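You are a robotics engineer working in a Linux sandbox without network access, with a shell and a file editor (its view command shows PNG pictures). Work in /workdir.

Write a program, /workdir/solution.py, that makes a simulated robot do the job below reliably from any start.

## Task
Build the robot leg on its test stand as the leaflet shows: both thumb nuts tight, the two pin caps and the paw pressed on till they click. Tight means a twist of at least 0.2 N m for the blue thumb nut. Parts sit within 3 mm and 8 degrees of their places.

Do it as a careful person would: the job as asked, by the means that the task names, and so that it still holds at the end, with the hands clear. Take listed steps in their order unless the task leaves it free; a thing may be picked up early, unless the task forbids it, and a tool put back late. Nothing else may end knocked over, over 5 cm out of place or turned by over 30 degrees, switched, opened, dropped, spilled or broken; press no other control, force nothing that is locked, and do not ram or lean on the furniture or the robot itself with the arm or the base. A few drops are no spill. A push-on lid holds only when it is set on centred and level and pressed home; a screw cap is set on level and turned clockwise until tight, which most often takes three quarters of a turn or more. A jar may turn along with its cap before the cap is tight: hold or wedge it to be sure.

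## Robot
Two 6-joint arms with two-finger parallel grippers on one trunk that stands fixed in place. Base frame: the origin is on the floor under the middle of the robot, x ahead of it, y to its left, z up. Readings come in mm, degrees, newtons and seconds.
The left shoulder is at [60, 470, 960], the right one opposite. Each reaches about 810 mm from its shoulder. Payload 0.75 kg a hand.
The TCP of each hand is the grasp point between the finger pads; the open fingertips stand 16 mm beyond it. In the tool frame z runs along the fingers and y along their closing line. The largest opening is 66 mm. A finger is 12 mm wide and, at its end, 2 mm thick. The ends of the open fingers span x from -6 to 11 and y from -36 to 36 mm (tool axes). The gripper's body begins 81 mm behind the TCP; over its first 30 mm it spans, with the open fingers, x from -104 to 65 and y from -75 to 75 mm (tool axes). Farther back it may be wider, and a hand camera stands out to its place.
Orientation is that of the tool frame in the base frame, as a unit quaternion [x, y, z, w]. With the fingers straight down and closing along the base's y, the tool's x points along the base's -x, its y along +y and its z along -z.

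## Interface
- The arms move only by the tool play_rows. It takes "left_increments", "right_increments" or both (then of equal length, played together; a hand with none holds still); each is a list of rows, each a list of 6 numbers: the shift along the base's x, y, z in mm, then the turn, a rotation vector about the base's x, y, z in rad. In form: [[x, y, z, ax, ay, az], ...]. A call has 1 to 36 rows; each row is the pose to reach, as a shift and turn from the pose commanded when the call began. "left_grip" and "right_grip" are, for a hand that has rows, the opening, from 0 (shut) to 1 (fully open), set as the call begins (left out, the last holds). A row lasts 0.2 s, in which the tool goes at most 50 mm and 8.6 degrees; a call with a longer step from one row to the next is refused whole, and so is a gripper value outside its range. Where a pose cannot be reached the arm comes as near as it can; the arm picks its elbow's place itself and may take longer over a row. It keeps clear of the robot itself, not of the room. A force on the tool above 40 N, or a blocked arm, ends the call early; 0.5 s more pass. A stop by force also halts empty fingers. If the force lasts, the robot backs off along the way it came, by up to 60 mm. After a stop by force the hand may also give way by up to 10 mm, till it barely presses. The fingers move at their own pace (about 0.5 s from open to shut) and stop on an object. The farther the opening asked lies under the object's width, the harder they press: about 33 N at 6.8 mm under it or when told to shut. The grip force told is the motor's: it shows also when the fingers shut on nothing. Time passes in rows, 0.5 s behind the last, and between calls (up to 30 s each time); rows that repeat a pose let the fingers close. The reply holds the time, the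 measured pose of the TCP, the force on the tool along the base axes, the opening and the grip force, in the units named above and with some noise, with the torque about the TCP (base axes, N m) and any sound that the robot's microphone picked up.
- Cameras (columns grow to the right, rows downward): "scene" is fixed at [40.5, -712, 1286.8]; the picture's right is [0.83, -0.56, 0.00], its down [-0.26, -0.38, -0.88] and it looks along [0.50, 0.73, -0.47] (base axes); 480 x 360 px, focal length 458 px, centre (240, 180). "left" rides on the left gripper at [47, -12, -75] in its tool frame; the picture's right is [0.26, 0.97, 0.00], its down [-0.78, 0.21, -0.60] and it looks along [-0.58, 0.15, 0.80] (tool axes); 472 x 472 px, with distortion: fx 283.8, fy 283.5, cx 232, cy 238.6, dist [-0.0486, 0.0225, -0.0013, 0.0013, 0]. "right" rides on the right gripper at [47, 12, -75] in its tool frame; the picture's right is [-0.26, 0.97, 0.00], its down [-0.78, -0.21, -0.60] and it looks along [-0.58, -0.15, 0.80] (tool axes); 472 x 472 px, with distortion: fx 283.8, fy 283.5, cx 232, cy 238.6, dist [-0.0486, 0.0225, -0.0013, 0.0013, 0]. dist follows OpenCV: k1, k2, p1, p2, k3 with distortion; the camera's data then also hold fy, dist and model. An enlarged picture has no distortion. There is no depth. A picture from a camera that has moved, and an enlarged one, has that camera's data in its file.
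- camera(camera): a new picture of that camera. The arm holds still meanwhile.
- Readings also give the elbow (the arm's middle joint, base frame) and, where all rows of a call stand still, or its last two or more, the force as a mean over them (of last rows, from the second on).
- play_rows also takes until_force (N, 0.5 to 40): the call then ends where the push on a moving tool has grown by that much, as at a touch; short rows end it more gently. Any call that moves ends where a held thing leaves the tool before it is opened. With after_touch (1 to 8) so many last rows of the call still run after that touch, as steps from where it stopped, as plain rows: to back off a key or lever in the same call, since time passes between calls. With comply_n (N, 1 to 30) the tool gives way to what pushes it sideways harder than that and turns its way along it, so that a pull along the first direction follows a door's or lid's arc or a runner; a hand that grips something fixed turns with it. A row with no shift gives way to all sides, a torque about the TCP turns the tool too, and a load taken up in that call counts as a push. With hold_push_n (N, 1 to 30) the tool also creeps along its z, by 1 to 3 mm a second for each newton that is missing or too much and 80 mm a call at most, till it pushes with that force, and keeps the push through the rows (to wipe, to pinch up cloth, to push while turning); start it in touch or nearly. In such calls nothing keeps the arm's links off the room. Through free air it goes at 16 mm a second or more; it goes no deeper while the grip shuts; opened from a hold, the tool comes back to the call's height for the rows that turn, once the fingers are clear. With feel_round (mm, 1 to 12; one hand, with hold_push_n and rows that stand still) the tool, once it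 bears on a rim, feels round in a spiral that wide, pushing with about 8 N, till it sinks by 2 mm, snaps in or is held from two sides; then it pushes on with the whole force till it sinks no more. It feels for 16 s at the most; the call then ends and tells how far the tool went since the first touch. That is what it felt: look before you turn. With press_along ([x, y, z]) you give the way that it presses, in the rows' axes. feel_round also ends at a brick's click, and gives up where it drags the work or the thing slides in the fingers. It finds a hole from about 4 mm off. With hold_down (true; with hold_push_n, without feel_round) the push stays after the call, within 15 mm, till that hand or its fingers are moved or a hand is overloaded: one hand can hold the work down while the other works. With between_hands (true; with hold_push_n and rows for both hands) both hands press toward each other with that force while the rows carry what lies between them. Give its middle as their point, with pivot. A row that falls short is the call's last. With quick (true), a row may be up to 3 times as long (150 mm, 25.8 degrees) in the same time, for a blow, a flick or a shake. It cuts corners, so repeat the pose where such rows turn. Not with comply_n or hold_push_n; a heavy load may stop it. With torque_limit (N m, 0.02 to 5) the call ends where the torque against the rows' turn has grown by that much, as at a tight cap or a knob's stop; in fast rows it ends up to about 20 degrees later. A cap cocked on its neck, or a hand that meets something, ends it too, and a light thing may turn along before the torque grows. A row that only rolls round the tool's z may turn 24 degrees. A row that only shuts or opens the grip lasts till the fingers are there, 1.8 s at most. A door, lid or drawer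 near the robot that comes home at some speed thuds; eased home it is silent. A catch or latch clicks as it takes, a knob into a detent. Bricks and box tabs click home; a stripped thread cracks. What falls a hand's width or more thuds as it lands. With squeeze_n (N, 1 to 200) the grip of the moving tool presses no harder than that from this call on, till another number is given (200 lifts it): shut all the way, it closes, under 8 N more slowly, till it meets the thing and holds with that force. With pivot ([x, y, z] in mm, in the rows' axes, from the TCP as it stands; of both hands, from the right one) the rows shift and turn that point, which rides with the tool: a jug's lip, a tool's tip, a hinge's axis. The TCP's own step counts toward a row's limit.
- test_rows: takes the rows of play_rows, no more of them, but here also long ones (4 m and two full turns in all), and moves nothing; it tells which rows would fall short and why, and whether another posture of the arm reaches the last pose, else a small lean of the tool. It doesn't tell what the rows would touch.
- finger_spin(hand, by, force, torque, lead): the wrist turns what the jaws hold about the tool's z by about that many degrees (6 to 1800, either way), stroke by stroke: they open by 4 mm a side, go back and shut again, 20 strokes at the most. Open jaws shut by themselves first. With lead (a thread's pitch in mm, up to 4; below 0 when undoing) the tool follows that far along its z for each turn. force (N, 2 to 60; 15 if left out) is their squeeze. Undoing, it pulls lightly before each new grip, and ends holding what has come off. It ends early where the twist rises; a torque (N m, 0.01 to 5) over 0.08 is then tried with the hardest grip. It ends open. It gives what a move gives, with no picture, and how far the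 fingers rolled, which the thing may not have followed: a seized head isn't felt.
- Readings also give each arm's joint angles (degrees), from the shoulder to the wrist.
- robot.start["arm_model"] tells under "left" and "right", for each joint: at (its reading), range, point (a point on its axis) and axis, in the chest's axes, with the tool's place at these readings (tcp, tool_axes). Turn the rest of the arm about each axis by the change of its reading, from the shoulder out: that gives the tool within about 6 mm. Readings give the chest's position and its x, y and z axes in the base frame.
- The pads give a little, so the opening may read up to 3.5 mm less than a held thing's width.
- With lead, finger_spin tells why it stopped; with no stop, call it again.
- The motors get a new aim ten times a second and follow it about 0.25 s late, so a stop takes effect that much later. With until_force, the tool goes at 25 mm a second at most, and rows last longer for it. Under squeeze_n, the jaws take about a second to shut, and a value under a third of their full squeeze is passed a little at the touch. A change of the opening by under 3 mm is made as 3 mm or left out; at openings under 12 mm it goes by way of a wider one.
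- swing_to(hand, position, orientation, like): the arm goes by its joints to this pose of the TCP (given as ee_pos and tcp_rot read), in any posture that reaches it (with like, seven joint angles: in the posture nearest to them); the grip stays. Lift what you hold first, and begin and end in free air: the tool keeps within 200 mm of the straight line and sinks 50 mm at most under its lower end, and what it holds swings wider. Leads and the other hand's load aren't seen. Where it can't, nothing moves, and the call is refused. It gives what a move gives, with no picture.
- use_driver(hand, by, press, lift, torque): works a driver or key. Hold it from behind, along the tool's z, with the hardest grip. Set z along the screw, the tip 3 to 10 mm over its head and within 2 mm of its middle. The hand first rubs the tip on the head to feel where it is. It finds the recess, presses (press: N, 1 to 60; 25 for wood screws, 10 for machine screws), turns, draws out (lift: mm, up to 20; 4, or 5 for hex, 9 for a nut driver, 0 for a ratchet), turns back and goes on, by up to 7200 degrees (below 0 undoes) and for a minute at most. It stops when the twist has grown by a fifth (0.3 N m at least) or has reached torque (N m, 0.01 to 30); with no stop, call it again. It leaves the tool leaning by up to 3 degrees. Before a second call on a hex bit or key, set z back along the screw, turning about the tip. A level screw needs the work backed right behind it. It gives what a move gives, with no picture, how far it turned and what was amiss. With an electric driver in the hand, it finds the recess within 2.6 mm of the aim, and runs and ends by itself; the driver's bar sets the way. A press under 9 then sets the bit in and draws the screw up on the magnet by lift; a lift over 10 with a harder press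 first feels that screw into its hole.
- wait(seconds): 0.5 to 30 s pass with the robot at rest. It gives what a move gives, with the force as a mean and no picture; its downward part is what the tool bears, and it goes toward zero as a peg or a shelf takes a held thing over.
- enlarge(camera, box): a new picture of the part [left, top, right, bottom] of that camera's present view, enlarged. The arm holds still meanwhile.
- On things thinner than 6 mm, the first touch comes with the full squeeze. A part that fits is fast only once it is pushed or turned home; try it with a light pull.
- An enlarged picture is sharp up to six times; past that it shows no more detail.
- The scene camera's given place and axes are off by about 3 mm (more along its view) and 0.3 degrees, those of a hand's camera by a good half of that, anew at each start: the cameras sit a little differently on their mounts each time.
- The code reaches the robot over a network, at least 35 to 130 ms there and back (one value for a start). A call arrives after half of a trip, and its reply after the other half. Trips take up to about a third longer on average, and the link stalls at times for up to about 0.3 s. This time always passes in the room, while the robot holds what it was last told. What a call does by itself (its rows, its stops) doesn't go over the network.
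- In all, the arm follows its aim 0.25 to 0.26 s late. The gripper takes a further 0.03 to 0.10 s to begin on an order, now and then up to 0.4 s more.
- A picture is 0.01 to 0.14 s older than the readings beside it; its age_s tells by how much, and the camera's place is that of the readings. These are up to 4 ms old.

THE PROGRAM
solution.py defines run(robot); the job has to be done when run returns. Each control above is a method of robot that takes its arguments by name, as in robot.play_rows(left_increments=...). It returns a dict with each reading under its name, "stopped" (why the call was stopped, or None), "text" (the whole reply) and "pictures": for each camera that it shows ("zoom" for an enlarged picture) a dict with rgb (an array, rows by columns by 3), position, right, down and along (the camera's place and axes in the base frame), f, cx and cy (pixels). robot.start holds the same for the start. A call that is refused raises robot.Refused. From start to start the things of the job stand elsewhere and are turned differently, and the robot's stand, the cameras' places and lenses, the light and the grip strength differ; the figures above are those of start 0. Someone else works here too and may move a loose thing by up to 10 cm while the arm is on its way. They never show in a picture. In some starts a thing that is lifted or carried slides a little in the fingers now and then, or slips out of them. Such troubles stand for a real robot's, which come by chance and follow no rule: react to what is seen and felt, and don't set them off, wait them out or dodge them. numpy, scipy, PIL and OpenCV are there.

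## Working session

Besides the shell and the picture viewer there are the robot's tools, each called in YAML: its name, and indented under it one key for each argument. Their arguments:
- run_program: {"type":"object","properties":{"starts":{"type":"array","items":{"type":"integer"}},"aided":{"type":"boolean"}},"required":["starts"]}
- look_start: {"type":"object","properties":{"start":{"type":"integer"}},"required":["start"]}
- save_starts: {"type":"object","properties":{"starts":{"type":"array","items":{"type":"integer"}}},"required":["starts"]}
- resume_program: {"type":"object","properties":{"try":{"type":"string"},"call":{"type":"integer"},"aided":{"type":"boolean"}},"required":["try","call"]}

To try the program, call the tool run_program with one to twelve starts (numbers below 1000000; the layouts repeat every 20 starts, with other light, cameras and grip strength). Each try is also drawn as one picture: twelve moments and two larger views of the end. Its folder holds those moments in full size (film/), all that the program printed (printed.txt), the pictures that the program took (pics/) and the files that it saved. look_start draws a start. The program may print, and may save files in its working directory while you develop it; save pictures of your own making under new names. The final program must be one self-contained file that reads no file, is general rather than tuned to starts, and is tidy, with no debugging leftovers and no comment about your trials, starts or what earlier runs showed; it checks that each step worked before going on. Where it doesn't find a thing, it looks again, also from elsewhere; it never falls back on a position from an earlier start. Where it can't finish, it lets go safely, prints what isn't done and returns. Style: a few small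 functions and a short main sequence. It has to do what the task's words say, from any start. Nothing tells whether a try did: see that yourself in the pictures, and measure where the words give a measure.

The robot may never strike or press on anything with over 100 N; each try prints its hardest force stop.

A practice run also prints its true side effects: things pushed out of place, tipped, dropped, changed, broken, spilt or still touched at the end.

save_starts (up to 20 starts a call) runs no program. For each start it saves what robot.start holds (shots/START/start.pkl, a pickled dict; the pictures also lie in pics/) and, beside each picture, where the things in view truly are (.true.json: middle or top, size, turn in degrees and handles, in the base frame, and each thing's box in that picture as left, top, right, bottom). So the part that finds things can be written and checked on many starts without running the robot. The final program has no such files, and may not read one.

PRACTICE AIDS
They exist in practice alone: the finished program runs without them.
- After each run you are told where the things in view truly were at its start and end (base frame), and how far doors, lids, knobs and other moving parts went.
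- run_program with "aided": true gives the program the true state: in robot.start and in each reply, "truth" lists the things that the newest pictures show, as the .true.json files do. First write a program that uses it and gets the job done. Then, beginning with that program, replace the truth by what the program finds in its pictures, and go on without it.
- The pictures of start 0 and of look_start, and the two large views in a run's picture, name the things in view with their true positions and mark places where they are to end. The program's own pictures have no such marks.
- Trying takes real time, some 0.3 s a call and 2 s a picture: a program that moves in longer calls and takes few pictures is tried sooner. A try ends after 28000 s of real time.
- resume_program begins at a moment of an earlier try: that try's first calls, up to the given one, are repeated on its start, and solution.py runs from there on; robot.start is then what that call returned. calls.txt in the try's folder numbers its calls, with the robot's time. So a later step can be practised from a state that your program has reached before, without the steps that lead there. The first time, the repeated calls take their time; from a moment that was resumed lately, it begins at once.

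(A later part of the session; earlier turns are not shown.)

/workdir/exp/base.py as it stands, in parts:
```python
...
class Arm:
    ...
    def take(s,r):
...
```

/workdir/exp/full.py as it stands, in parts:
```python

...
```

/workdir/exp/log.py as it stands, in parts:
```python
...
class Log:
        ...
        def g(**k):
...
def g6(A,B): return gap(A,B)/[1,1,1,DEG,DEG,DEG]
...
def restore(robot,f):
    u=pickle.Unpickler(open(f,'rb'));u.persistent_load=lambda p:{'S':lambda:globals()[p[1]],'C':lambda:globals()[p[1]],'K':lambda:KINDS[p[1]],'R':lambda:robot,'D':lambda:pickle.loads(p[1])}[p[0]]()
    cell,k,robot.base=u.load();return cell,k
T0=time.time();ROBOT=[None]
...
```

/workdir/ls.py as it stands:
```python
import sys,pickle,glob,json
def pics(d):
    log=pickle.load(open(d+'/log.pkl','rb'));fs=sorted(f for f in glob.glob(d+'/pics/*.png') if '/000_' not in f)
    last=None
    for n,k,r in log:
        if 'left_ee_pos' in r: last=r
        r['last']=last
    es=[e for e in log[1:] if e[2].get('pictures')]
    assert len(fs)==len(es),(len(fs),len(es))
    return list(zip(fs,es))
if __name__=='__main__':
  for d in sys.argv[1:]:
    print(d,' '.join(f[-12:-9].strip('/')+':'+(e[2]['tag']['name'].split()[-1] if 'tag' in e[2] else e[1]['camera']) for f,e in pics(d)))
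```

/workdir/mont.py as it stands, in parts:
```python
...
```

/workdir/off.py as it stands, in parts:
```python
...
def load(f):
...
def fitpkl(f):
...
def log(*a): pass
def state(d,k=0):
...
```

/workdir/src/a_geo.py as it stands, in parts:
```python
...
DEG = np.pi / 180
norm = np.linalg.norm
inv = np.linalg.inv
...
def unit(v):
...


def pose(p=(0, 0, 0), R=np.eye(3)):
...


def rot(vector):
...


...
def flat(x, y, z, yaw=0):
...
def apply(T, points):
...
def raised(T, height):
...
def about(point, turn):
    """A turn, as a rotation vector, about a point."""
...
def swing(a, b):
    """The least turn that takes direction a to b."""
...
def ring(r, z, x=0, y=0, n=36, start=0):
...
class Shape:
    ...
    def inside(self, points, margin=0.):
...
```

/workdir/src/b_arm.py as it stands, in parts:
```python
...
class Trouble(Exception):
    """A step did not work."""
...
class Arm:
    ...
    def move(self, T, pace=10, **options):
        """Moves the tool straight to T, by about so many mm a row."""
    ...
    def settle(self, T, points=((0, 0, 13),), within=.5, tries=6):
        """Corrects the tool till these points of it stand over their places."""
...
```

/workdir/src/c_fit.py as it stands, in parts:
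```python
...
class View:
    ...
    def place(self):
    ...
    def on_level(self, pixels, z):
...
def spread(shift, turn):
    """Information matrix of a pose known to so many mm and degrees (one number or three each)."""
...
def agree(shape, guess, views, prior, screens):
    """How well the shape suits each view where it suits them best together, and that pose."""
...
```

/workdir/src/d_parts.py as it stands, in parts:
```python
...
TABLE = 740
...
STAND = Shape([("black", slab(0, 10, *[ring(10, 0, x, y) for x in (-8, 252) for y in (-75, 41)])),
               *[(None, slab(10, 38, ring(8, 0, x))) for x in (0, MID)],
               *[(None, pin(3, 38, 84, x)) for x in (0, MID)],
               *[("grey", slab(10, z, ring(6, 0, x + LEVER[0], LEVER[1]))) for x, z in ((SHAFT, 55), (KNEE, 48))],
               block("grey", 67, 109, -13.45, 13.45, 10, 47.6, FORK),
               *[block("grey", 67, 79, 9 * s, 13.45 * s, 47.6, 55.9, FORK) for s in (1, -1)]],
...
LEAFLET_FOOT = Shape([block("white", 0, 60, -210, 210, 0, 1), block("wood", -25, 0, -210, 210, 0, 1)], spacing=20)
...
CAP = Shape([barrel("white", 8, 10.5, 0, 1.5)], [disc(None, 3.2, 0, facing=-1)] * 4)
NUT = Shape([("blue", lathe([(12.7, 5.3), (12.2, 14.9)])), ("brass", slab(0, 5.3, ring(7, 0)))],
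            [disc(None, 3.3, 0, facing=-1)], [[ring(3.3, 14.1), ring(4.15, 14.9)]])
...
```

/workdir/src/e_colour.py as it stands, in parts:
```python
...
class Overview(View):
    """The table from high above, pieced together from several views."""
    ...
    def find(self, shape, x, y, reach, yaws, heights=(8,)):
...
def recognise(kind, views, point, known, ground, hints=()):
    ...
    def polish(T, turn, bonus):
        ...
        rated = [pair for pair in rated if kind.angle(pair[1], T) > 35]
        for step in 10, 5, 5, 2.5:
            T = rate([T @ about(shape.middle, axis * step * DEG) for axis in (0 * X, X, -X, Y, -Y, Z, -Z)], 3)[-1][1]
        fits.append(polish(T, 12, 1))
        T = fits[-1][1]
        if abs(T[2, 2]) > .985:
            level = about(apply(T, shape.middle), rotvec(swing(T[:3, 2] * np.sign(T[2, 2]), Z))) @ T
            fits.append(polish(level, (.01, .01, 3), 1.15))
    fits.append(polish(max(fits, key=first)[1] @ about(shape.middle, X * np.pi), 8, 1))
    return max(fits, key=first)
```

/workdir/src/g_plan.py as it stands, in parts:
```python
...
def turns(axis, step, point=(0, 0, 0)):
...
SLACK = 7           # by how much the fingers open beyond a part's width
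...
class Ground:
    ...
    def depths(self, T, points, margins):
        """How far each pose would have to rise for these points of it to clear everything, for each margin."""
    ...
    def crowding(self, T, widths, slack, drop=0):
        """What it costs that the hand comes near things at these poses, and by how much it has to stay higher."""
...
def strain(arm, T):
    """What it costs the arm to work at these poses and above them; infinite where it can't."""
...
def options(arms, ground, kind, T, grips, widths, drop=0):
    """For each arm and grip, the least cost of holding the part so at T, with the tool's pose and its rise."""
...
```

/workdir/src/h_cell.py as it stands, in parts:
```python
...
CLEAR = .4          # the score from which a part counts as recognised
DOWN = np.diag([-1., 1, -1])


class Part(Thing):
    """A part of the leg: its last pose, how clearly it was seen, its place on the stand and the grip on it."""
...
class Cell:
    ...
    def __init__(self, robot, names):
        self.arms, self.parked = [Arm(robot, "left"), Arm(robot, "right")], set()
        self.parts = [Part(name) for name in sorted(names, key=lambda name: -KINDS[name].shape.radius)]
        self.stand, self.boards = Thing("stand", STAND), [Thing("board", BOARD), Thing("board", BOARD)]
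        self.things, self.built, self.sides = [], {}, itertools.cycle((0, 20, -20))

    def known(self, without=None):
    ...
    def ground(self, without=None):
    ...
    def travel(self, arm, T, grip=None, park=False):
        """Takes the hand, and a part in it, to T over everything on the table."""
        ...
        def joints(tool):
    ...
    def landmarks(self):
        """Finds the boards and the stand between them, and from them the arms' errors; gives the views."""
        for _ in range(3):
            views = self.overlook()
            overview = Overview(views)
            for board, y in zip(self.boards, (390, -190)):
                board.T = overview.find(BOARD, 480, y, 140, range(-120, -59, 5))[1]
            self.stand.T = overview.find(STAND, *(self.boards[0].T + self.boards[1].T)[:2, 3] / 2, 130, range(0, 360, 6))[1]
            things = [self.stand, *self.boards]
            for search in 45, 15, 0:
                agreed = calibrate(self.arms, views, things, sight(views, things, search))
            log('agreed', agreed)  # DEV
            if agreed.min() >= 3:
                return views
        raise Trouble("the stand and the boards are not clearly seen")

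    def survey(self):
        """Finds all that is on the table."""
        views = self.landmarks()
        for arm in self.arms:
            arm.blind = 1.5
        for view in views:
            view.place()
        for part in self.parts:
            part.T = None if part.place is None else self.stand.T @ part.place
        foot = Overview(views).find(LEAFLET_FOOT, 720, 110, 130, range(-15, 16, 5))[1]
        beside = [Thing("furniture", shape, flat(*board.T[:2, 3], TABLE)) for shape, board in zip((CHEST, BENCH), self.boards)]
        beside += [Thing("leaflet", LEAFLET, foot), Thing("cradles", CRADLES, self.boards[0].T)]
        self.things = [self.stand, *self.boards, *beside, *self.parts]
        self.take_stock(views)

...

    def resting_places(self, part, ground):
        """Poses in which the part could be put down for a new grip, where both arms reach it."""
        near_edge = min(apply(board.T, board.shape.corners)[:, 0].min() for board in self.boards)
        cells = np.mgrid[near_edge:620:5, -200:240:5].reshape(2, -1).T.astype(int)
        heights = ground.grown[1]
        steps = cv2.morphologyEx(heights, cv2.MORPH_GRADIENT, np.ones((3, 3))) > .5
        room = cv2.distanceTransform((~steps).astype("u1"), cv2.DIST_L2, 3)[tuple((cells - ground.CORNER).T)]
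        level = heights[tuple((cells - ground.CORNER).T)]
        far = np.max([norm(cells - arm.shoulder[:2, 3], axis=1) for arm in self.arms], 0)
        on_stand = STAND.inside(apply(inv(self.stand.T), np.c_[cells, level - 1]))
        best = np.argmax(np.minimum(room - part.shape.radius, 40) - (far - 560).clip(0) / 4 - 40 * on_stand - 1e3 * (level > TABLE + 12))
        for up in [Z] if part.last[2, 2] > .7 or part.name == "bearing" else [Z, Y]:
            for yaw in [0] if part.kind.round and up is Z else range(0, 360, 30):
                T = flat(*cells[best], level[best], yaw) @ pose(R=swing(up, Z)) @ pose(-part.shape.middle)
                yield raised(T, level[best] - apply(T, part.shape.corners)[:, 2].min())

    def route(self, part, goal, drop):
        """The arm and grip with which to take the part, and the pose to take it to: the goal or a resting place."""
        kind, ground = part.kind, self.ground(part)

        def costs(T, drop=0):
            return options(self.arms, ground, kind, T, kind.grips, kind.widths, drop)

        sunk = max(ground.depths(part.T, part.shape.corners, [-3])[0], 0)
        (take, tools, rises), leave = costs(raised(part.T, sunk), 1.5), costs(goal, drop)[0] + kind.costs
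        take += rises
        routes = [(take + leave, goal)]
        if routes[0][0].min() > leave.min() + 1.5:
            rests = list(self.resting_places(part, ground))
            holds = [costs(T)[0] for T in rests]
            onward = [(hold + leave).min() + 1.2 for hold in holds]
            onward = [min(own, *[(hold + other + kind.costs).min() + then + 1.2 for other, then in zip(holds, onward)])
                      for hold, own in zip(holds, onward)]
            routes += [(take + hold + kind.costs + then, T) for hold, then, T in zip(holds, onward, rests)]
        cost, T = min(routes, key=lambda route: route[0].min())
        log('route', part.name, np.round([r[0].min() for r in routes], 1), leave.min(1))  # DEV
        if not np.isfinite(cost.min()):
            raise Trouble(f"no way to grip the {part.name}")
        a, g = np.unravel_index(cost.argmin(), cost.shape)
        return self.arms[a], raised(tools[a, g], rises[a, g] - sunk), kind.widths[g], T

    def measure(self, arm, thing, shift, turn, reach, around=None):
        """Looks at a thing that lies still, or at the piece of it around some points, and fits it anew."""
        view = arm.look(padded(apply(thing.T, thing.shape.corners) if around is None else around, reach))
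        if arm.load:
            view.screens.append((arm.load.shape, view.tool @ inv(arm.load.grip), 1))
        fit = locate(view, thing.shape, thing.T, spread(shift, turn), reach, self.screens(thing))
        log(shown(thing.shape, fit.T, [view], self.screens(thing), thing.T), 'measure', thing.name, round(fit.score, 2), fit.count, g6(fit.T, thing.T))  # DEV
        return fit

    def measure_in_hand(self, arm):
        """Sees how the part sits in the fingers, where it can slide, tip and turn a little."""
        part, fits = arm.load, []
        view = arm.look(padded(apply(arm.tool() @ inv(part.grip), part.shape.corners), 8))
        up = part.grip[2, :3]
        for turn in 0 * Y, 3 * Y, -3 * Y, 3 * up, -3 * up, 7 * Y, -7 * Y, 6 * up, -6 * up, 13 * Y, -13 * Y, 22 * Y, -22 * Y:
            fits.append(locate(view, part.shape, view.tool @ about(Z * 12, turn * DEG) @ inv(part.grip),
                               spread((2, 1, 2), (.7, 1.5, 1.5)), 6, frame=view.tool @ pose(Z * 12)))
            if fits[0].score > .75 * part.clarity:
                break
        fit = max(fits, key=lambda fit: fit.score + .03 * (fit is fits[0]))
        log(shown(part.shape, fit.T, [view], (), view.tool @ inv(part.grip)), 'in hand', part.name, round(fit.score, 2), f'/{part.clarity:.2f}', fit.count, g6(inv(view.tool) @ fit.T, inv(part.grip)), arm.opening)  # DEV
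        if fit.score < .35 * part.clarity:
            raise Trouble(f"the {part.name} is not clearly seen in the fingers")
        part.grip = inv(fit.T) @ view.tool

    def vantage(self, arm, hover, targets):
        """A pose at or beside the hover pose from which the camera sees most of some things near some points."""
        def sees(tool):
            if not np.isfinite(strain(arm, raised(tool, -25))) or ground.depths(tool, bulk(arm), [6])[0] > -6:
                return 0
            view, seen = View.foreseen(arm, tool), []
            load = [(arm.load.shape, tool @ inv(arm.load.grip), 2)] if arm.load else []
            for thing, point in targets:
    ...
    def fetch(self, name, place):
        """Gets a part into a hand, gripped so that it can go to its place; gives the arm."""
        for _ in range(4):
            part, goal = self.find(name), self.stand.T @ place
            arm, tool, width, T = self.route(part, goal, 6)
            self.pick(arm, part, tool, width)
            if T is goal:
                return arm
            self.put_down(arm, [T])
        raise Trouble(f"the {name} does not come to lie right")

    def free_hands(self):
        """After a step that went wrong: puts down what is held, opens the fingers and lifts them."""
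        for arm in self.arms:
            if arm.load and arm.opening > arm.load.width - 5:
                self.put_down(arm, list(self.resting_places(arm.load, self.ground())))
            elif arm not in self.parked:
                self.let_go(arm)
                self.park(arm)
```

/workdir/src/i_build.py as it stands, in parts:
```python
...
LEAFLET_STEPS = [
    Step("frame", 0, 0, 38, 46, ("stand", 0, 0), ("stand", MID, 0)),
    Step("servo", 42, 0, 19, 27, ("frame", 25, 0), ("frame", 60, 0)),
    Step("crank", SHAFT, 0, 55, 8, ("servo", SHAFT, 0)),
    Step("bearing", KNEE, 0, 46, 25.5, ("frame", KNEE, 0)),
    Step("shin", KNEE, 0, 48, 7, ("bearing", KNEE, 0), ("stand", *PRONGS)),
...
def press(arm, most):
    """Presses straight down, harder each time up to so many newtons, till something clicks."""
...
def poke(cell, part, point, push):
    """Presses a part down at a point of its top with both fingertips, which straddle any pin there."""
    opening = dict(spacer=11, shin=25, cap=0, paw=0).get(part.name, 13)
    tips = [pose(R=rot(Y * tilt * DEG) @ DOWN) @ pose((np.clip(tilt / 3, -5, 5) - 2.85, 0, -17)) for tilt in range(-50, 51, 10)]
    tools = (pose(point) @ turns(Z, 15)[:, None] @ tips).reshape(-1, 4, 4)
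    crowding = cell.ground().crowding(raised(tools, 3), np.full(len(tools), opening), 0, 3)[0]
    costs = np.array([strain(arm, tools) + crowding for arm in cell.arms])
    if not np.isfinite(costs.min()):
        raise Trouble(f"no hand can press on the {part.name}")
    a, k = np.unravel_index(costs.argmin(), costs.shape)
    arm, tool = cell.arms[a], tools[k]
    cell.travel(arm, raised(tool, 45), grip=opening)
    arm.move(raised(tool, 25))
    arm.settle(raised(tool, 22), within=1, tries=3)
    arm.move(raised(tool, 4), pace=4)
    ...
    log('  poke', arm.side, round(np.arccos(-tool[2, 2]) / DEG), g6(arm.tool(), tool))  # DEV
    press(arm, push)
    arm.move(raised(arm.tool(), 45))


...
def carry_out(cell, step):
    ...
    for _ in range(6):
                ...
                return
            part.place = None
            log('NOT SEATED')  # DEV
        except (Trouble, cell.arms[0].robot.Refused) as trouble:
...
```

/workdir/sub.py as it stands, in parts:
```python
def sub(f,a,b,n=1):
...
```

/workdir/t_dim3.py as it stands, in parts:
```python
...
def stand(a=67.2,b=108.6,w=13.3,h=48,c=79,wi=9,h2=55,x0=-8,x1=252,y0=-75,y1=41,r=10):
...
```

View /workdir/v/a.png

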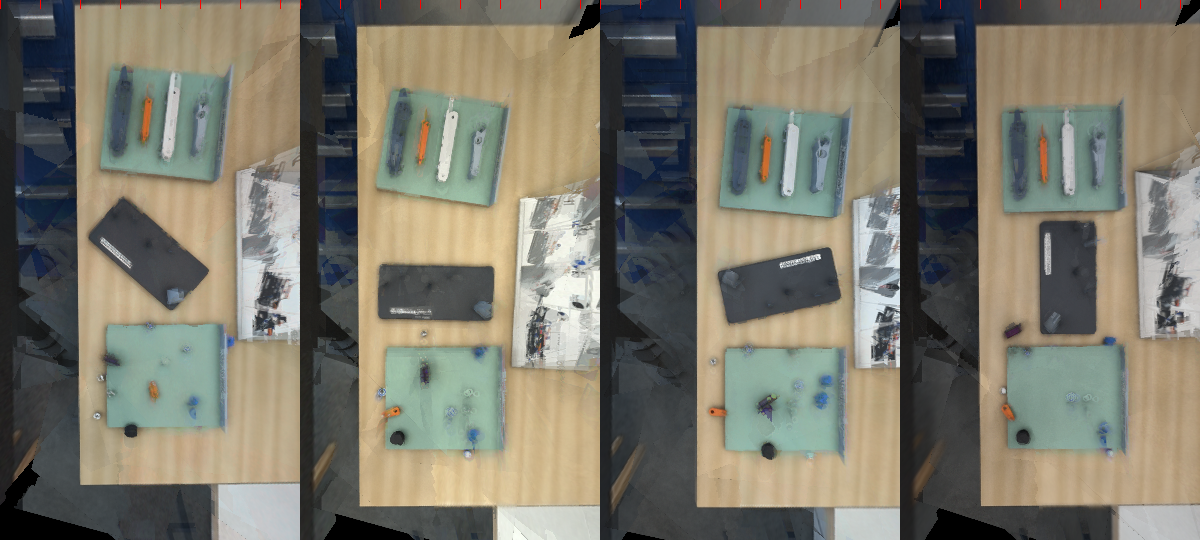

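```bash
cd /workdir; cat > t12.py <<'E'
from off import *
c=state('runs/035_start82',12);p=[p for p in c.parts if p.name=='nut'][1];k=p.kind;g=c.ground(p);arm=c.arms[1]
print(apply(p.T,NUT.middle),apply(inv(c.boards[1].T),apply(p.T,NUT.middle)),[t.T[:3,3] for t in c.things if t.name=='leaflet'],len(k.grips))
tools=(p.T@turns(Z,5)[:,None]@k.grips)
for sl in 0,-10,10,-20,20:
  T=(about(apply(p.T,Z*10),Z*0)@tools@about(Z*10,X*sl*DEG)).reshape(-1,4,4);idx=np.tile(np.arange(len(k.grips)),72)
  ok=T[:,2,2]<-.4;T=T[ok];idx=idx[ok];s=strain(arm,T);ok=np.isfinite(s);T,idx,s=T[ok],idx[ok],s[ok]
  cr,rise=g.crowding(T,k.widths[idx],SLACK,99)
  for j in np.argsort(rise+k.costs[idx]*2)[:4]: print(sl,'rise',rise[j].round(1),'cost',k.costs[idx[j]].round(2),s[j].round(2),'z',T[j,:3,2],'y',T[j,:3,1],arm.joints(T[j]).round())
E
python t12.py; grep -n "nut" runs/035_start82/printed.txt | head -5 | cut -c1-200; python - <<'E'
import json,glob
for f in glob.glob('/workdir/shots/2/pics/*scene*.true.json'):
    d=json.load(open(f));d=d if isinstance(d,list) else d.get('things',d)
    for t in d:
        if 'nut' in t['name'] or 'board' in t['name'] or 'leaf' in t['name'] or 'tray' in t['name']: print({k:t[k] for k in t if k!='box'})
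E
```

```text
[ 660.26 -105.35  748.19] [-79.93 154.74   8.19] [array([678.5, 110. , 740. ])] 812
0 rise 7.1 cost 0.61 2.15 z [ 0.63  0.1  -0.77] y [-0.16  0.99  0.  ] [ 36.  67.  44. -31.  37.  48.]
0 rise 8.3 cost 0.97 2.92 z [ 0.77 -0.01 -0.64] y [0.02 1.   0.  ] [ 40.  67.  49. -58.  38.  81.]
0 rise 8.3 cost 0.97 2.43 z [ 0.76  0.05 -0.64] y [-0.07  1.    0.  ] [ 38.  65.  53. -59.  32.  79.]
0 rise 9.4 cost 0.42 1.97 z [ 0.62  0.16 -0.77] y [-0.24  0.97  0.  ] [ 35.  66.  46. -27.  34.  40.]
-10 rise 5.9 cost 0.61 1.49 z [ 0.62  0.22 -0.75] y [-0.18  0.97  0.13] [ 34.  64.  51. -23.  28.  43.]
-10 rise 6.9 cost 0.22 1.8 z [ 0.62  0.22 -0.75] y [-0.18  0.97  0.13] [ 33.  65.  48. -22.  29.  42.]
-10 rise 5.8 cost 0.92 1.57 z [ 0.64  0.16 -0.75] y [-0.1   0.99  0.13] [ 35.  64.  49. -29.  31.  53.]
-10 rise 5.8 cost 0.92 1.42 z [ 0.62  0.22 -0.75] y [-0.18  0.97  0.13] [ 34.  63.  51. -23.  28.  44.]
10 rise 9.3 cost 0.5 0.7 z [ 0.6   0.27 -0.75] y [ 0.27 -0.95 -0.13] [  33.   62.   54.  -16.   24. -147.]
10 rise 9.4 cost 0.5 0.75 z [ 0.62  0.22 -0.75] y [ 0.18 -0.97 -0.13] [  34.   63.   53.  -24.   27. -135.]
10 rise 10.4 cost 0.17 0.84 z [ 0.6   0.27 -0.75] y [ 0.27 -0.95 -0.13] [  33.   64.   52.  -15.   25. -148.]
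10 rise 9.3 cost 0.92 0.65 z [ 0.6   0.27 -0.75] y [ 0.27 -0.95 -0.13] [  33.   62.   55.  -16.   24. -147.]
-20 rise 0.4 cost 0.9 1.66 z [ 0.44  0.37 -0.81] y [-0.24  0.93  0.3 ] [29. 66. 42.  9. 38. 15.]
-20 rise 1.6 cost 0.6 1.8 z [ 0.44  0.37 -0.81] y [-0.24  0.93  0.3 ] [29. 67. 42.  9. 38. 15.]
-20 rise 4.8 cost 0.9 1.51 z [ 0.48  0.33 -0.81] y [-0.16  0.94  0.3 ] [30. 66. 43.  3. 36. 24.]
-20 rise 5.6 cost 0.6 1.63 z [ 0.48  0.33 -0.81] y [-0.16  0.94  0.3 ] [30. 66. 43.  3. 37. 24.]
20 rise 6.4 cost 0.9 1.65 z [ 0.44  0.37 -0.81] y [ 0.24 -0.93 -0.3 ] [  29.   65.   45.    9.   36. -165.]
20 rise 8.0 cost 0.12 2.09 z [ 0.44  0.37 -0.81] y [ 0.24 -0.93 -0.3 ] [  29.   67.   43.    9.   37. -165.]
20 rise 8.1 cost 0.46 1.76 z [ 0.44  0.37 -0.81] y [ 0.24 -0.93 -0.3 ] [  29.   66.   45.    9.   36. -165.]
20 rise 8.9 cost 0.35 1.85 z [ 0.44  0.37 -0.81] y [ 0.24 -0.93 -0.3 ] [  29.   66.   44.    9.   36. -165.]
1:Trying again: no way to grip the nut.
2:Trying again: no way to grip the nut.
3:Trying again: no way to grip the nut.
4:Trying again: no way to grip the nut.
5:Trying again: no way to grip the nut.
{'name': 'blue thumb nut', 'centre': [660.0, -115.0, 747.0], 'size': [26.0, 26.0, 15.0], 'yaw': -135.0, 'tilt': 0, 'foot_top_z': [740.0, 755.0]}
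{'name': 'blue thumb nut', 'centre': [571.0, -258.0, 758.0], 'size': [26.0, 26.0, 15.0], 'yaw': -85.0, 'tilt': 0, 'foot_top_z': [751.0, 766.0]}
```

```bash
cd /workdir; cat sub.py; grep -n "def swing" -A9 src/a_geo.py; grep -n "def ring" -A4 src/a_geo.py; sed -n 60,184p src/b_arm.py; grep -n "identify cover" runs/035_start92/out.txt
```

```text
def sub(f,a,b,n=1):
    f='/workdir/src/'+f+'.py';s=open(f).read();assert a in s,(f,a);open(f,'w').write(s.replace(a,b,n))
def between(f,a,z,b):
    f='/workdir/src/'+f+'.py';s=open(f).read();i=s.index(a);j=s.index(z,i) if z else len(s);open(f,'w').write(s[:i]+b+s[j:])
68:def swing(a, b):
69-    """The least turn that takes direction a to b."""
70-    axis = np.cross(a, b)
71-    return rot(unit(axis if norm(axis) > 1e-9 else np.cross(a, [.6, .8, 0])) * np.arctan2(norm(axis), a @ b))
72-
73-
74-# ---------------------------------------------------------------- shapes
75-
76-
77-def ring(r, z, x=0, y=0, n=36, start=0):
77:def ring(r, z, x=0, y=0, n=36, start=0):
78-    a = np.arange(n) * 2 * np.pi / n + start * DEG
79-    return np.c_[x + r * np.cos(a), y + r * np.sin(a), np.full(n, z)]
80-
81-
        self.trim, self.way, self.green = np.zeros(6), np.zeros(6), None

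    def note(self, reply):
        self.reply = reply
        self.read = pose(reply[self.side + "_ee_pos"], Rotation.from_quat(reply[self.side + "_tcp_rot"]).as_matrix())
        self.q = backward(inv(self.shoulder) @ self.read)
        self.opening = reply[self.side + "_opening"]
        self.clicks += any(sound in str(reply.get("heard")) for sound in ("snap", "click"))
        if reply.get("heard"): log('   heard', reply["heard"])  # DEV

    def base(self):
        return moved(self.shoulder, np.r_[self.errors[6:9], self.errors[9:11] * DEG, 0])

    @property
    def mount(self):
        return moved(self.seat, self.errors[11:] * np.repeat([1, DEG], 3))

    def tool(self, q=None):
        """Where the tool truly is at these readings."""
        return self.base() @ forward((self.q if q is None else q) + self.errors[:6])[0]

    def joints(self, T):
        """The readings at which the tool truly is at T."""
        return backward(inv(self.base()) @ T) - self.errors[:6]

    def slopes(self, q, point):
        """How each of the errors moves what the camera sees at this point."""
        def at_point(steps, origin):
            return np.vstack([steps[:3] + np.cross(steps[3:].T, point - origin).T, steps[3:]])
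        tool, units = self.tool(q), np.diag(np.repeat([1, DEG], 3))
        return np.hstack([at_point(forward(q + self.errors[:6])[1], tool[:3, 3]), at_point(units[:, :5], self.base()[:3, 3]),
                          at_point(np.kron(np.eye(2), tool[:3, :3]) @ units, (tool @ self.mount)[:3, 3])])

    def sag(self, q):
        return SAG * forward(q)[1][2]

    def resting(self):
        """The commanded pose at which the arm would come to rest as it stands."""
        return self.shoulder @ forward(self.q + self.sag(self.q))[0]

    def play(self, aims, grip=None, **options):
        """Sends the motors through these joint angles, one a row; longer steps are split."""
        poses = [self.sent]
        for q0, q1 in zip([backward(inv(self.shoulder) @ self.sent), *aims], aims):
            step = gap(forward(q1)[0], forward(q0)[0])
            turns = abs(q1 - q0)
            n = int(max(norm(step[:3]) / 36, norm(step[3:]) / DEG / 6.5, turns[:3].sum() / 8, turns[3:].max() / 7)) + 1
            poses += [self.shoulder @ forward(q0 + (q1 - q0) * (k + 1) / n)[0] for k in range(n)]
        for k in range(1, len(poses), 36):
            rows = {self.side + "_increments": [gap(T, self.sent).tolist() for T in poses[k:k + 36]]}
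            if grip is not None:
                rows[self.side + "_grip"] = float(np.clip(grip / 66, 0, 1))
            self.note(self.robot.play_rows(**rows, **options))
            self.sent = poses[k:k + 36][-1]
            if self.reply["stopped"] or "out of reach" in self.reply["text"]:
                log('STOP', self.reply["stopped"] or self.reply["text"][:200])  # DEV
                self.sent, self.adrift = self.resting(), True
                if "torque" in str(self.reply["stopped"]):
                    return
                raise Trouble(f"the {self.side} arm stopped: {self.reply['stopped'] or 'out of reach'}")

    def anchor(self):
        """A call that ends early leaves the commanded pose unsure; this rises and makes it known again."""
        if self.adrift:
            with contextlib.suppress(Trouble):
                self.move(raised(self.tool(), 35), learn=False)
            with contextlib.suppress(self.robot.Refused):
                self.note(self.robot.swing_to(hand=self.side, position=self.sent[:3, 3].tolist(),
                                              orientation=Rotation.from_matrix(self.sent[:3, :3]).as_quat().tolist(),
                                              like=self.reply[self.side + "_joint angles"]))
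            self.adrift = False

    def follow(self, poses, grip=None, learn=True, **options):
        """Takes the tool through these poses, one a row, leading each joint by its friction."""
        path = [self.q, *self.joints(np.array(poses)).clip(LOWEST_JOINTS - 2, HIGHEST_JOINTS + 2)]
        aims = []
        for q0, q1 in zip(path, path[1:]):
            moving = abs(q1 - q0) * len(poses) * norm(forward(q1)[1].T * [1, 1, .5, 40, 40, 40], axis=1) > .15
            self.way = np.where(moving, np.sign(q1 - q0), self.way)
            aims.append(np.where(moving, q1, q0) + self.sag(q1) + self.trim + self.way * FRICTION * np.where(moving, 1, .5))
        self.play(aims + aims[-1:], grip, **options)
        if learn:
            self.trim += .4 * np.clip(path[-1] - self.q, -.3, .3) * moving

    def move(self, T, pace=10, **options):
        """Moves the tool straight to T, by about so many mm a row."""
        start = self.tool()
        step = gap(T, start)
        n = int(max(norm(step[:3]) / pace, norm(step[3:]) / DEG * 2 / pace)) + 1
        self.follow([moved(start, step * (k + 1) / n) for k in range(n)], **options)

    def bear(self, T, push, radius=0., rows=10):
        """Presses down with about so many newtons where the tool stands, near T, and circles with the wrist."""
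        q = self.joints(T)
        J = forward(q)[1]
        lead = np.tanh((q - self.q) * norm(J[:2], axis=0) / .5)
        lead[1] = 1
        self.way = np.sign(lead)
        aim = q + self.sag(q) * (1 - push / WEIGHT) + self.trim + lead * FRICTION
        circle = ring(radius, 0, n=rows, start=radius * 500)[:, :2] @ np.linalg.pinv(J[:2, 3:5], .2).T
        self.play([*aim + np.pad(circle, ((0, 0), (3, 1))), aim, aim])

    def settle(self, T, points=((0, 0, 13),), within=.5, tries=6):
        """Corrects the tool till these points of it stand over their places."""
        for _ in range(tries):
            miss = apply(self.tool(), points) - apply(T, points)
            if norm(miss[:, :2], axis=1).max() < within and abs(miss[:, 2]).max() < 1.5:
                return True
            self.move(T)
        return False

    def grip(self, opening, rows=4, **options):
        still = {self.side + "_increments": [[0] * 6] * rows, self.side + "_grip": float(np.clip(opening / 66, 0, 1))}
        self.note(self.robot.play_rows(**still, **options))

    def look(self, points=None):
        """A picture from the hand, enlarged to hold these points."""
        box = np.array([0., 0, 472, 472])
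        if points is not None:
            c = apply(inv(self.tool() @ self.mount), points)
            pixels = (c[:, :2] / np.maximum(c[:, 2:], 10) * 281 + [232, 238]).clip(0, 472)
            half = np.clip(np.ptp(pixels, axis=0).max() / 2 + 10, 40, 236)
            middle = ((pixels.min(0) + pixels.max(0)) / 2).clip(half, 472 - half)
            box = np.r_[middle - half, middle + half]
        return View(self.robot.enlarge(camera=self.side, box=box.round().tolist())["pictures"]["zoom"], self)
5:#2 identify cover 0.79 [464.8 355.9 761.9] 0
```

```bash
cd /workdir; cat > e.py <<'E'
from sub import *
between('h_cell','    def resting_places','    def measure(self, arm, thing','''    def resting_places(self, part, ground):
        """Poses in which the part could be put down for a new grip, on level ground that both arms reach."""
        heights = ground.grown[1]
        even = cv2.morphologyEx(heights, cv2.MORPH_GRADIENT, np.ones((3, 3))) < .5
        even[:int(self.table_edge - ground.CORNER[0])] = False
        room = cv2.distanceTransform(even.astype("u1"), cv2.DIST_L2, 3)
        cells = np.mgrid[250:620:5, -200:240:5].reshape(2, -1).T
        level = heights[tuple((cells - ground.CORNER).T)]
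        far = np.max([norm(cells - arm.shoulder[:2, 3], axis=1) for arm in self.arms], 0)
        on_stand = STAND.inside(apply(inv(self.stand.T), np.c_[cells, level - 1]))
        costs = (far - 560).clip(0) / 4 + 40 * on_stand + 1e3 * (level > TABLE + 12)
        upright = (part.last @ part.kind.twins)[:, 2, 2].max()
        for up in [Z, Y, -Z][:1 if upright > .7 or part.name == "bearing" else 2 if upright > -.7 else 3]:
            for yaw in [0] if part.kind.round and up[2] else range(0, 360, 30):
                T = flat(0, 0, 0, yaw) @ pose(R=swing(up, Z)) @ pose(-part.shape.middle)
                points = apply(T, part.shape.probes)
                footprint = np.unique(points[:, :2] // 4, axis=0).astype(int) * 4 + 2
                clear = room[tuple((cells[:, None] + footprint - ground.CORNER).T)].min(0)
                best = np.argmax(np.minimum(clear, 40) - 200 * (clear < 6) - costs)
                yield pose((*cells[best], level[best] - points[:, 2].min())) @ T

    def route(self, part, goal, drop):
        """The arm and grip with which to take the part, and the pose to take it to: the goal or a resting place."""
        kind, ground = part.kind, self.ground(part)

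        def costs(T, drop=0):
            return options(self.arms, ground, kind, T, kind.grips, kind.widths, drop)

        sunk = max(ground.depths(part.T, part.shape.corners, [-3])[0], 0)
        (take, tools, rises), leave = costs(raised(part.T, sunk), 1.5), costs(goal, drop)[0] + kind.costs
        take += rises
        routes = [(take + leave, goal)]
        if routes[0][0].min() > leave.min() + 1.5:
            rests = list(self.resting_places(part, ground))
            holds = np.array([costs(T)[0] for T in rests])
            between = (holds[:, None] + holds + kind.costs).min((2, 3)) + 1.2
            onward = (holds + leave).min((1, 2)) + 1.2
            for _ in range(2):
                onward = np.minimum(onward, (between + onward).min(1))
            routes += [(take + hold + kind.costs + then, T) for hold, then, T in zip(holds, onward, rests)]
        cost, T = min(routes, key=lambda route: route[0].min())
        log('route', part.name, np.round([r[0].min() for r in routes], 1), leave.min(1), T[:3, 2:].T.ravel())  # DEV
        if np.isfinite(cost.min()):
            a, g = np.unravel_index(cost.argmin(), cost.shape)
            return self.arms[a], raised(tools[a, g], rises[a, g] - sunk), kind.widths[g], T
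        if np.isfinite(take.min()):
            raise Trouble(f"no way to bring the {part.name} to its place")
        return None

    def touch(self, ground, points, opening):
        """The cost, the arm and the tool's first pose with which the fingertips best go through these points."""
        costs = 0
        for tools in (pose(point) @ TIPS for point in points):
            crowding = ground.crowding(tools, np.full(len(TIPS), opening), 0, 3)[0]
            costs = costs + np.array([strain(arm, tools) + crowding for arm in self.arms])
        a, k = np.unravel_index(costs.argmin(), costs.shape)
        return costs[a, k], self.arms[a], pose(points[0]) @ TIPS[k]

    def shove(self, part):
        """Pushes a part that can't be gripped where it lies along the table, toward an arm as far as may be."""
        middle, ground, others = apply(part.T, part.shape.middle), self.ground(), self.ground(part)
        choices = [(np.inf, None, None, None)]
        for way, angle in itertools.product(ring(1, 0, n=24), (0, 30, -30)):
            path = np.array([pose(way * far) @ part.T for far in range(10, 61, 10)])
            if others.depths(path, part.shape.corners, [-3])[0].max() < 3:
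                start = middle - rot(Z * angle * DEG) @ way * (part.shape.radius + 6) + Z
                cost, arm, tool = self.touch(ground, [start, start + 65 * way], 0)
                choices.append((cost + abs(angle) / 60 + 3 * way @ unit(middle - arm.shoulder[:3, 3]), arm, tool, way))
        cost, arm, tool, way = min(choices, key=first)
        log('shove', cost, way, tool)  # DEV
        if not np.isfinite(cost):
            raise Trouble(f"no way to get at the {part.name}")
        self.travel(arm, raised(tool, 40), grip=0)
        arm.move(raised(tool, 15), pace=6)
        arm.settle(raised(tool, 12), within=1, tries=3)
        arm.move(tool, pace=4)
        part.last, part.T = pose(50 * way) @ part.T, None
        arm.move(pose(65 * way) @ tool, pace=4)
        arm.move(raised(pose(55 * way) @ tool, 45))

''')
sub('h_cell','''        for _ in range(4):
            part, goal = self.find(name), self.stand.T @ place
            arm, tool, width, T = self.route(part, goal, 6)
''','''        for _ in range(5):
            part, goal = self.find(name), self.stand.T @ place
            route = self.route(part, goal, 6)
            if route is None:
                self.shove(part)
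                continue
            arm, tool, width, T = route
''')
sub('h_cell','''DOWN = np.diag([-1., 1, -1])
''','''DOWN = np.diag([-1., 1, -1])
TIPS = np.array([turn @ pose(R=rot(Y * tilt * DEG) @ DOWN) @ pose((np.clip(tilt / 3, -5, 5) - 2.85, 0, -17))
                 for turn in turns(Z, 15) for tilt in range(-50, 51, 10)])      # with the fingertips at the origin
''')
sub('h_cell','''        foot = Overview(views).find(LEAFLET_FOOT, 720, 110, 130, range(-15, 16, 5))[1]
''','''        overview = Overview(views)
        self.table_edge = overview.on_level(np.argwhere(overview.table)[:, ::-1], TABLE)[:, 0].min() - 10
        foot = overview.find(LEAFLET_FOOT, 720, 110, 130, range(-15, 16, 5))[1]
''')
sub('h_cell','''        self.things, self.built, self.sides = [], {}, itertools.cycle((0, 20, -20))
''','''        self.things, self.built, self.sides, self.table_edge = [], {}, itertools.cycle((0, 20, -20)), None
''')
between('i_build','    tips = [pose(R=rot','    cell.travel(arm, raised(tool, 45), grip=opening)','''    cost, arm, tool = cell.touch(cell.ground(), [point + 3 * Z], opening)
    if not np.isfinite(cost):
        raise Trouble(f"no hand can press on the {part.name}")
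    tool = raised(tool, -3)
''')
sub('i_build','''            part.place = None
            log('NOT''','''            part.place = part.T = None
            log('NOT''')
sub('e_colour','''    fits.append(polish(max(fits, key=first)[1] @ about(shape.middle, X * np.pi), 8, 1))
''','''    for axis in X, Z:
        fits.append(polish(max(fits, key=first)[1] @ about(shape.middle, axis * np.pi), 8, 1))
''')
E
python e.py; cat > t13.py <<'E'
from off import *
import off
off.log=print
for d,k,e in (('035_start82',12,298),('035_start89',7,254),('035_start93',0,354)):
    c=state('runs/'+d,k);c.table_edge=e;s=LEAFLET_STEPS[k];p=[p for p in c.parts if p.name==s.name and p.place is None][-1 if k!=7 else 0]
    t=time.time();r=c.route(p,c.stand.T@s.place,6);print(time.time()-t)
    if r is None:
        c.travel=None
        try: c.shove(p)
        except TypeError: print(time.time()-t)
sh,T,V,_=fitpkl('runs/035_start92/fit002.pkl')
for A in np.eye(4),about(sh.middle,Z*np.pi): print(agree(sh,T@A,V,spread(3,8),[])[0])
E
python t13.py; grep -n "def agree" -A16 src/c_fit.py
```

```text
route nut [inf inf] [0.01 1.64] [  0.     0.     1.   386.27 207.89 811.99]
0.3471689224243164
shove inf None None
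176:def agree(shape, guess, views, prior, screens):
177-    """How well the shape suits each view where it suits them best together, and that pose."""
178-    T = Fit(shape, guess, views, prior, 2.5, screens, finest=.3).T
179-    return np.mean([Fit(shape, T, [view], spread(1, .5), 1.5, screens).score for view in views]), TTraceback (most recent call last):
  File "/workdir/t13.py", line 9, in <module>
    try: c.shove(p)
         ~~~~~~~^^^
  File "<string>", line 1305, in shove
off.Trouble: no way to get at the nut
```

```bash
cd /workdir; cat > t12.py <<'E'
from off import *
c=state('runs/035_start82',12);p=[p for p in c.parts if p.name=='nut'][1];k=p.kind;g=c.ground();o=c.ground(p);arm=c.arms[1]
m=apply(p.T,NUT.middle);print(NUT.radius)
for way in ring(1,0,n=24):
    path = np.array([pose(way * far) @ p.T for far in range(10, 61, 10)])
    d=o.depths(path, NUT.corners, [-3])[0].max()
    if d<3:
        for angle in 0,30,-30:
            start = m - rot(Z * angle * DEG) @ way * (NUT.radius + 6) + Z
            T=pose(start)@TIPS;s=strain(arm,T);ok=np.isfinite(s)
            print(way,angle,start,ok.sum(),g.crowding(T[ok],np.zeros(ok.sum()),0,99)[1].min() if ok.any() else 0)
E
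python t12.py
```

```text
14.294841727000687
[0. 1. 0.] 0 [ 660.26 -125.64  749.19] 17 7.258972
[0. 1. 0.] 30 [ 670.4  -122.92  749.19] 13 0.0
[0. 1. 0.] -30 [ 650.11 -122.92  749.19] 22 15.546326
[-0. -1.  0.] 0 [660.26 -85.05 749.19] 6 7.258972
[-0. -1.  0.] 30 [650.11 -87.77 749.19] 11 15.546326
[-0. -1.  0.] -30 [670.4  -87.77 749.19] 4 7.0269775
[ 0.26 -0.97  0.  ] 0 [655.   -85.74 749.19] 11 12.996338
[ 0.26 -0.97  0.  ] 30 [645.91 -91.   749.19] 15 18.733704
[ 0.26 -0.97  0.  ] -30 [665.51 -85.74 749.19] 4 7.0269775
[ 0.5  -0.87  0.  ] 0 [650.11 -87.77 749.19] 11 15.546326
[ 0.5  -0.87  0.  ] 30 [642.68 -95.2  749.19] 15 18.733704
[ 0.5  -0.87  0.  ] -30 [660.26 -85.05 749.19] 6 7.258972
[ 0.71 -0.71  0.  ] 0 [645.91 -91.   749.19] 15 18.733704
[ 0.71 -0.71  0.  ] 30 [ 640.65 -100.09  749.19] 21 18.683716
[ 0.71 -0.71  0.  ] -30 [655.   -85.74 749.19] 11 12.996338
[ 0.87 -0.5   0.  ] 0 [642.68 -95.2  749.19] 15 18.733704
[ 0.87 -0.5   0.  ] 30 [ 639.96 -105.35  749.19] 22 18.683716
[ 0.87 -0.5   0.  ] -30 [650.11 -87.77 749.19] 11 15.546326
[ 0.97 -0.26  0.  ] 0 [ 640.65 -100.09  749.19] 21 18.683716
[ 0.97 -0.26  0.  ] 30 [ 640.65 -110.6   749.19] 22 18.683716
[ 0.97 -0.26  0.  ] -30 [645.91 -91.   749.19] 15 18.733704
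```

```bash
cd /workdir; cat > e.py <<'E'
from sub import *
between('h_cell','        if np.isfinite(cost.min()):\n            a, g','    def measure(self, arm, thing','''        if not np.isfinite(cost.min()):
            self.make_room(part)
            raise Trouble(f"no way to grip the {part.name} as it lay")
        a, g = np.unravel_index(cost.argmin(), cost.shape)
        return self.arms[a], raised(tools[a, g], rises[a, g] - sunk), kind.widths[g], T

    def touch(self, points, opening):
        """Brings the fingertips, so far open, down just over the easiest of these points; gives the arm and the pose."""
        tools = np.vstack([pose(point) @ TIPS for point in points])
        crowding = self.ground().crowding(raised(tools, 3), np.full(len(tools), opening), 0, 3)[0]
        costs = np.array([strain(arm, tools) + crowding for arm in self.arms])
        if not np.isfinite(costs.min()):
            raise Trouble("no hand can reach there")
        a, k = np.unravel_index(costs.argmin(), costs.shape)
        arm, tool = self.arms[a], tools[k]
        self.travel(arm, raised(tool, 45), grip=opening)
        arm.move(raised(tool, 25))
        arm.settle(raised(tool, 22), within=1, tries=3)
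        arm.move(raised(tool, 4), pace=4)
        arm.settle(raised(tool, 3), within=.8, tries=2)
        log('  touch', arm.side, round(np.arccos(-tool[2, 2]) / DEG), g6(arm.tool(), tool))  # DEV
        return arm, tool

    def make_room(self, part):
        """If a part lies behind a board's rail, draws that board a little toward the robot, but only once."""
        for board in self.boards:
            along, beyond, _ = apply(inv(board.T) @ part.T, part.shape.middle)
            if abs(along) < 150 and beyond > 134 and board not in self.drawn:
                arm, tool = self.touch(apply(board.T, [(x, 156, 14) for x in (0, 15, -15)]), 0)
                self.drawn.add(board)
                arm.move(raised(pose(-36 * board.T[:3, 1]) @ tool, 2), pace=3, learn=False)
                log('  drawn', g6(arm.tool(), tool), arm.reply.get(arm.side + '_force'))  # DEV
                arm.move(raised(pose(8 * board.T[:3, 1]) @ arm.tool(), 40), pace=6)
                self.survey()
                return

''')
sub('h_cell','''            route = self.route(part, goal, 6)
            if route is None:
                self.shove(part)
                continue
            arm, tool, width, T = route
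''','''            arm, tool, width, T = self.route(part, goal, 6)
''')
sub('h_cell','''        self.things, self.built, self.sides, self.table_edge = [], {}, itertools.cycle((0, 20, -20)), None
''','''        self.things, self.built, self.drawn = [], {}, set()
        self.sides, self.table_edge = itertools.cycle((0, 20, -20)), None
''')
between('i_build','    opening = dict(spacer=11','    press(arm, push)','''    arm, tool = cell.touch([point], dict(spacer=11, shin=25, cap=0, paw=0).get(part.name, 13))
    arm.move(raised(tool, -1), pace=2, learn=False)
''')
E
python e.py; sed -i 's/    cell,k,robot.base=u.load();return cell,k/    cell,k,robot.base=u.load();cell.__dict__.setdefault("drawn",set());cell.__dict__.setdefault("table_edge",cell.boards[1].T[0,3]-195);return cell,k/' exp/log.py
cat > t13.py <<'E'
from off import *
import off
off.log=print
for d,k,e in (('035_start89',7,254),('035_start93',0,354)):
    c=state('runs/'+d,k);c.table_edge=e;s=LEAFLET_STEPS[k];p=[p for p in c.parts if p.name==s.name and p.place is None][-1 if k!=7 else 0]
    t=time.time();r=c.route(p,c.stand.T@s.place,6);print(time.time()-t)
sh,T,V,_=fitpkl('runs/035_start92/fit002.pkl')
for A in np.eye(4),about(sh.middle,Z*np.pi): print(agree(sh,T@A,V,spread(3,8),[])[0])
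E
python t13.py; grep STATE runs/035_start82/out.txt | tail -1; sed -n '/def survey/,/def observe(/p' src/h_cell.py | tail -8
```

```text
route cap [inf inf inf inf inf inf inf inf inf inf inf inf inf inf inf] [0.31 0.45] [  0.     0.     1.   355.48  62.35 809.  ]
STATE 12 call 855 t 1377 cpu 350
        self.table_edge = overview.on_level(np.argwhere(overview.table)[:, ::-1], TABLE)[:, 0].min() - 10
        foot = overview.find(LEAFLET_FOOT, 720, 110, 130, range(-15, 16, 5))[1]
        beside = [Thing("furniture", shape, flat(*board.T[:2, 3], TABLE)) for shape, board in zip((CHEST, BENCH), self.boards)]
        beside += [Thing("leaflet", LEAFLET, foot), Thing("cradles", CRADLES, self.boards[0].T)]
        self.things = [self.stand, *self.boards, *beside, *self.parts]
        self.take_stock(views)

    def observe(self, points, other=None, without=None):Traceback (most recent call last):
  File "/workdir/t13.py", line 6, in <module>
    t=time.time();r=c.route(p,c.stand.T@s.place,6);print(time.time()-t)
                    ~~~~~~~^^^^^^^^^^^^^^^^^^^^^^^
  File "<string>", line 1279, in route
off.Trouble: no way to grip the cap as it lay
```

```bash
cd /workdir; cat > t12.py <<'E'
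from off import *
c=state('runs/035_start89',7);c.table_edge=254;p=[p for p in c.parts if p.name=='cap'][0];k=p.kind;g=c.ground(p);s=LEAFLET_STEPS[7]
f=lambda T,d=0:options(c.arms,g,k,T,k.grips,k.widths,d)[0]
tilt=np.round(np.arccos(-k.grips[:,2,2])/DEG)
def rng(C): 
    ok=np.isfinite(C).any(0);return np.unique(tilt[ok])
print('all',np.unique(tilt),len(tilt));print(p.T[:3,3],'take',rng(f(p.T,1.5)));print('leave',rng(f(c.stand.T@s.place,6)))
for T in c.resting_places(p,g): print(T[:3,2:].T.ravel(),rng(f(T)))
print([ (apply(p.T,CAP.middle),p.T[:3,2]) for p in c.parts if p.name=='cap'])
E
python t12.py
```

```text
all [  0.  10.  20.  30.  40.  50.  60.  70.  80.  90. 100. 110. 120. 130. 140. 150. 160. 170. 180.] 812
[407.66 -83.63 749.9 ] take [140. 150. 160. 170. 180.]
leave [ 0. 10. 20. 30. 40. 50. 60.]
[  0.   0.   1. 290. -85. 740.] [ 0. 10. 20. 30. 40.]
[  0.    -1.     0.   290.   -79.75 748.  ] [ 50.  60.  70.  80.  90. 100. 110. 120.]
[  0.5   -0.87   0.   302.38 144.55 748.  ] [ 60.  70.  80.  90. 100. 110. 120.]
[  0.87  -0.5    0.   290.45 -82.38 748.  ] [ 50.  60.  70.  80.  90. 100. 110.]
[  1.    -0.     0.   284.75 -85.   748.  ] [ 50.  60.  70.  80.  90. 100.]
[  0.87   0.5    0.   290.45 -87.62 748.  ] [ 50.  60.  70.  80.  90. 100.]
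[  0.5    0.87   0.   287.38 -84.55 748.  ] [ 60.  70.  80.  90. 100. 110. 120.]
[  0.     1.     0.   290.   -90.25 748.  ] [ 60.  70.  80.  90. 100. 110. 120. 130.]
[ -0.5    0.87   0.   297.62 -89.55 748.  ] [ 60.  70.  80.  90. 100. 110. 120. 130.]
[ -0.87   0.5    0.   294.55 -87.62 748.  ] [ 70.  80.  90. 100. 110. 120. 130.]
[ -1.     0.     0.   295.25 -85.   748.  ] [ 80.  90. 100. 110. 120. 130.]
[ -0.87  -0.5    0.   294.55 -82.38 748.  ] [ 80.  90. 100. 110. 120. 130.]
[ -0.5   -0.87   0.   297.62 -80.45 748.  ] [ 60.  70.  80.  90. 100. 110. 120.]
[ -0.   -0.   -1.  290.  -85.  750.5] [140. 150. 160. 170. 180.]
[(array([407.66, -83.63, 744.65]), array([-0.,  0., -1.])), (array([ 514.71, -380.07,  746.46]), array([ 0., -0.,  1.]))]
```

```bash
cd /workdir; cat > e.py <<'E'
from sub import *
sub('h_cell','''        for up in [Z, Y, -Z][:1 if upright > .7 or part.name == "bearing" else 2 if upright > -.7 else 3]:
            for yaw in [0] if part.kind.round and up[2] else range(0, 360, 30):
                T = flat(0, 0, 0, yaw) @ pose(R=swing(up, Z)) @ pose(-part.shape.middle)
''','''        for tilt in [0] if upright > .7 or part.name == "bearing" else [0, 90] if upright > -.7 else [0, 90, 105, 180]:
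            for yaw in [0] if part.kind.round and tilt % 180 == 0 else range(0, 360, 30):
                T = flat(0, 0, 0, yaw) @ pose(R=rot(X * tilt * DEG)) @ pose(-part.shape.middle)
''')
E
python e.py; python t13.py
```

```text
route cap [inf inf inf inf inf inf inf inf inf inf inf inf inf inf inf 9.7 inf inf inf 9.7 6.4 6.3 6.3 6.3 inf inf 7.6] [0.31 0.45] [ -0.48   0.84  -0.26 297.54 -89.39 749.93]
0.5532808303833008
route frame [inf 4.9 4.9 4.8 5.  6.6 6.1 4.9 4.9 6.  5.3 3.7 4.9] [ inf 0.94] [  0.     0.     1.   208.25  17.31 740.  ]
0.2950148582458496
0.6875818135848486
0.8089278956690236
```

```bash
cd /workdir; cat > e.py <<'E'
from sub import *
sub('h_cell','''                best = np.argmax(np.minimum(clear, 40) - 200 * (clear < 6) - costs)
                yield pose((*cells[best], level[best] - points[:, 2].min())) @ T
''','''                best = np.argmax(np.minimum(clear, 40) - 200 * (clear < 6) - costs)
                if clear[best] >= 6:
                    yield pose((*cells[best], level[best] - points[:, 2].min())) @ T
''')
sub('h_cell','''        costs = (far - 560).clip(0) / 4 + 40 * on_stand + 1e3 * (level > TABLE + 12)
''','''        brink = (self.table_edge + 80 - cells[:, 0]).clip(0)
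        costs = ((far - 560).clip(0) + brink) / 4 + 40 * on_stand + 1e3 * (level > TABLE + 12)
''')
sub('h_cell','''        if routes[0][0].min() > leave.min() + 1.5:
            rests = list(self.resting_places(part, ground))
''','''        rests = list(self.resting_places(part, ground)) if routes[0][0].min() > leave.min() + 1.5 else []
        if rests:
''')
sub('h_cell','''list(self.resting_places(arm.load, self.ground())))''','''list(self.resting_places(arm.load, self.ground())) or [arm.load.last])''')
E
python e.py; python t13.py; sed -i "s#^RESUME=.*#RESUME='/workdir/runs/035_start82/state12.pkl';UPTO=15#" exp/full.py; ./mk full
```

```text
route cap [inf inf 8.6 inf inf inf inf inf inf inf inf inf 8.3 8.3 6.8 8.5 inf inf inf inf inf inf inf 7.6 6.7 6.8 8.4] [0.31 0.45] [ -0.84  -0.48  -0.26 339.39 147.54 749.93]
0.5498266220092773
route frame [inf 6.5 6.5 6.5 6.5 5.2 6.5] [ inf 0.94] [  0.     0.     1.   527.31 186.75 740.  ]
0.20925068855285645
0.6875818135848486
0.8089278956690236
```

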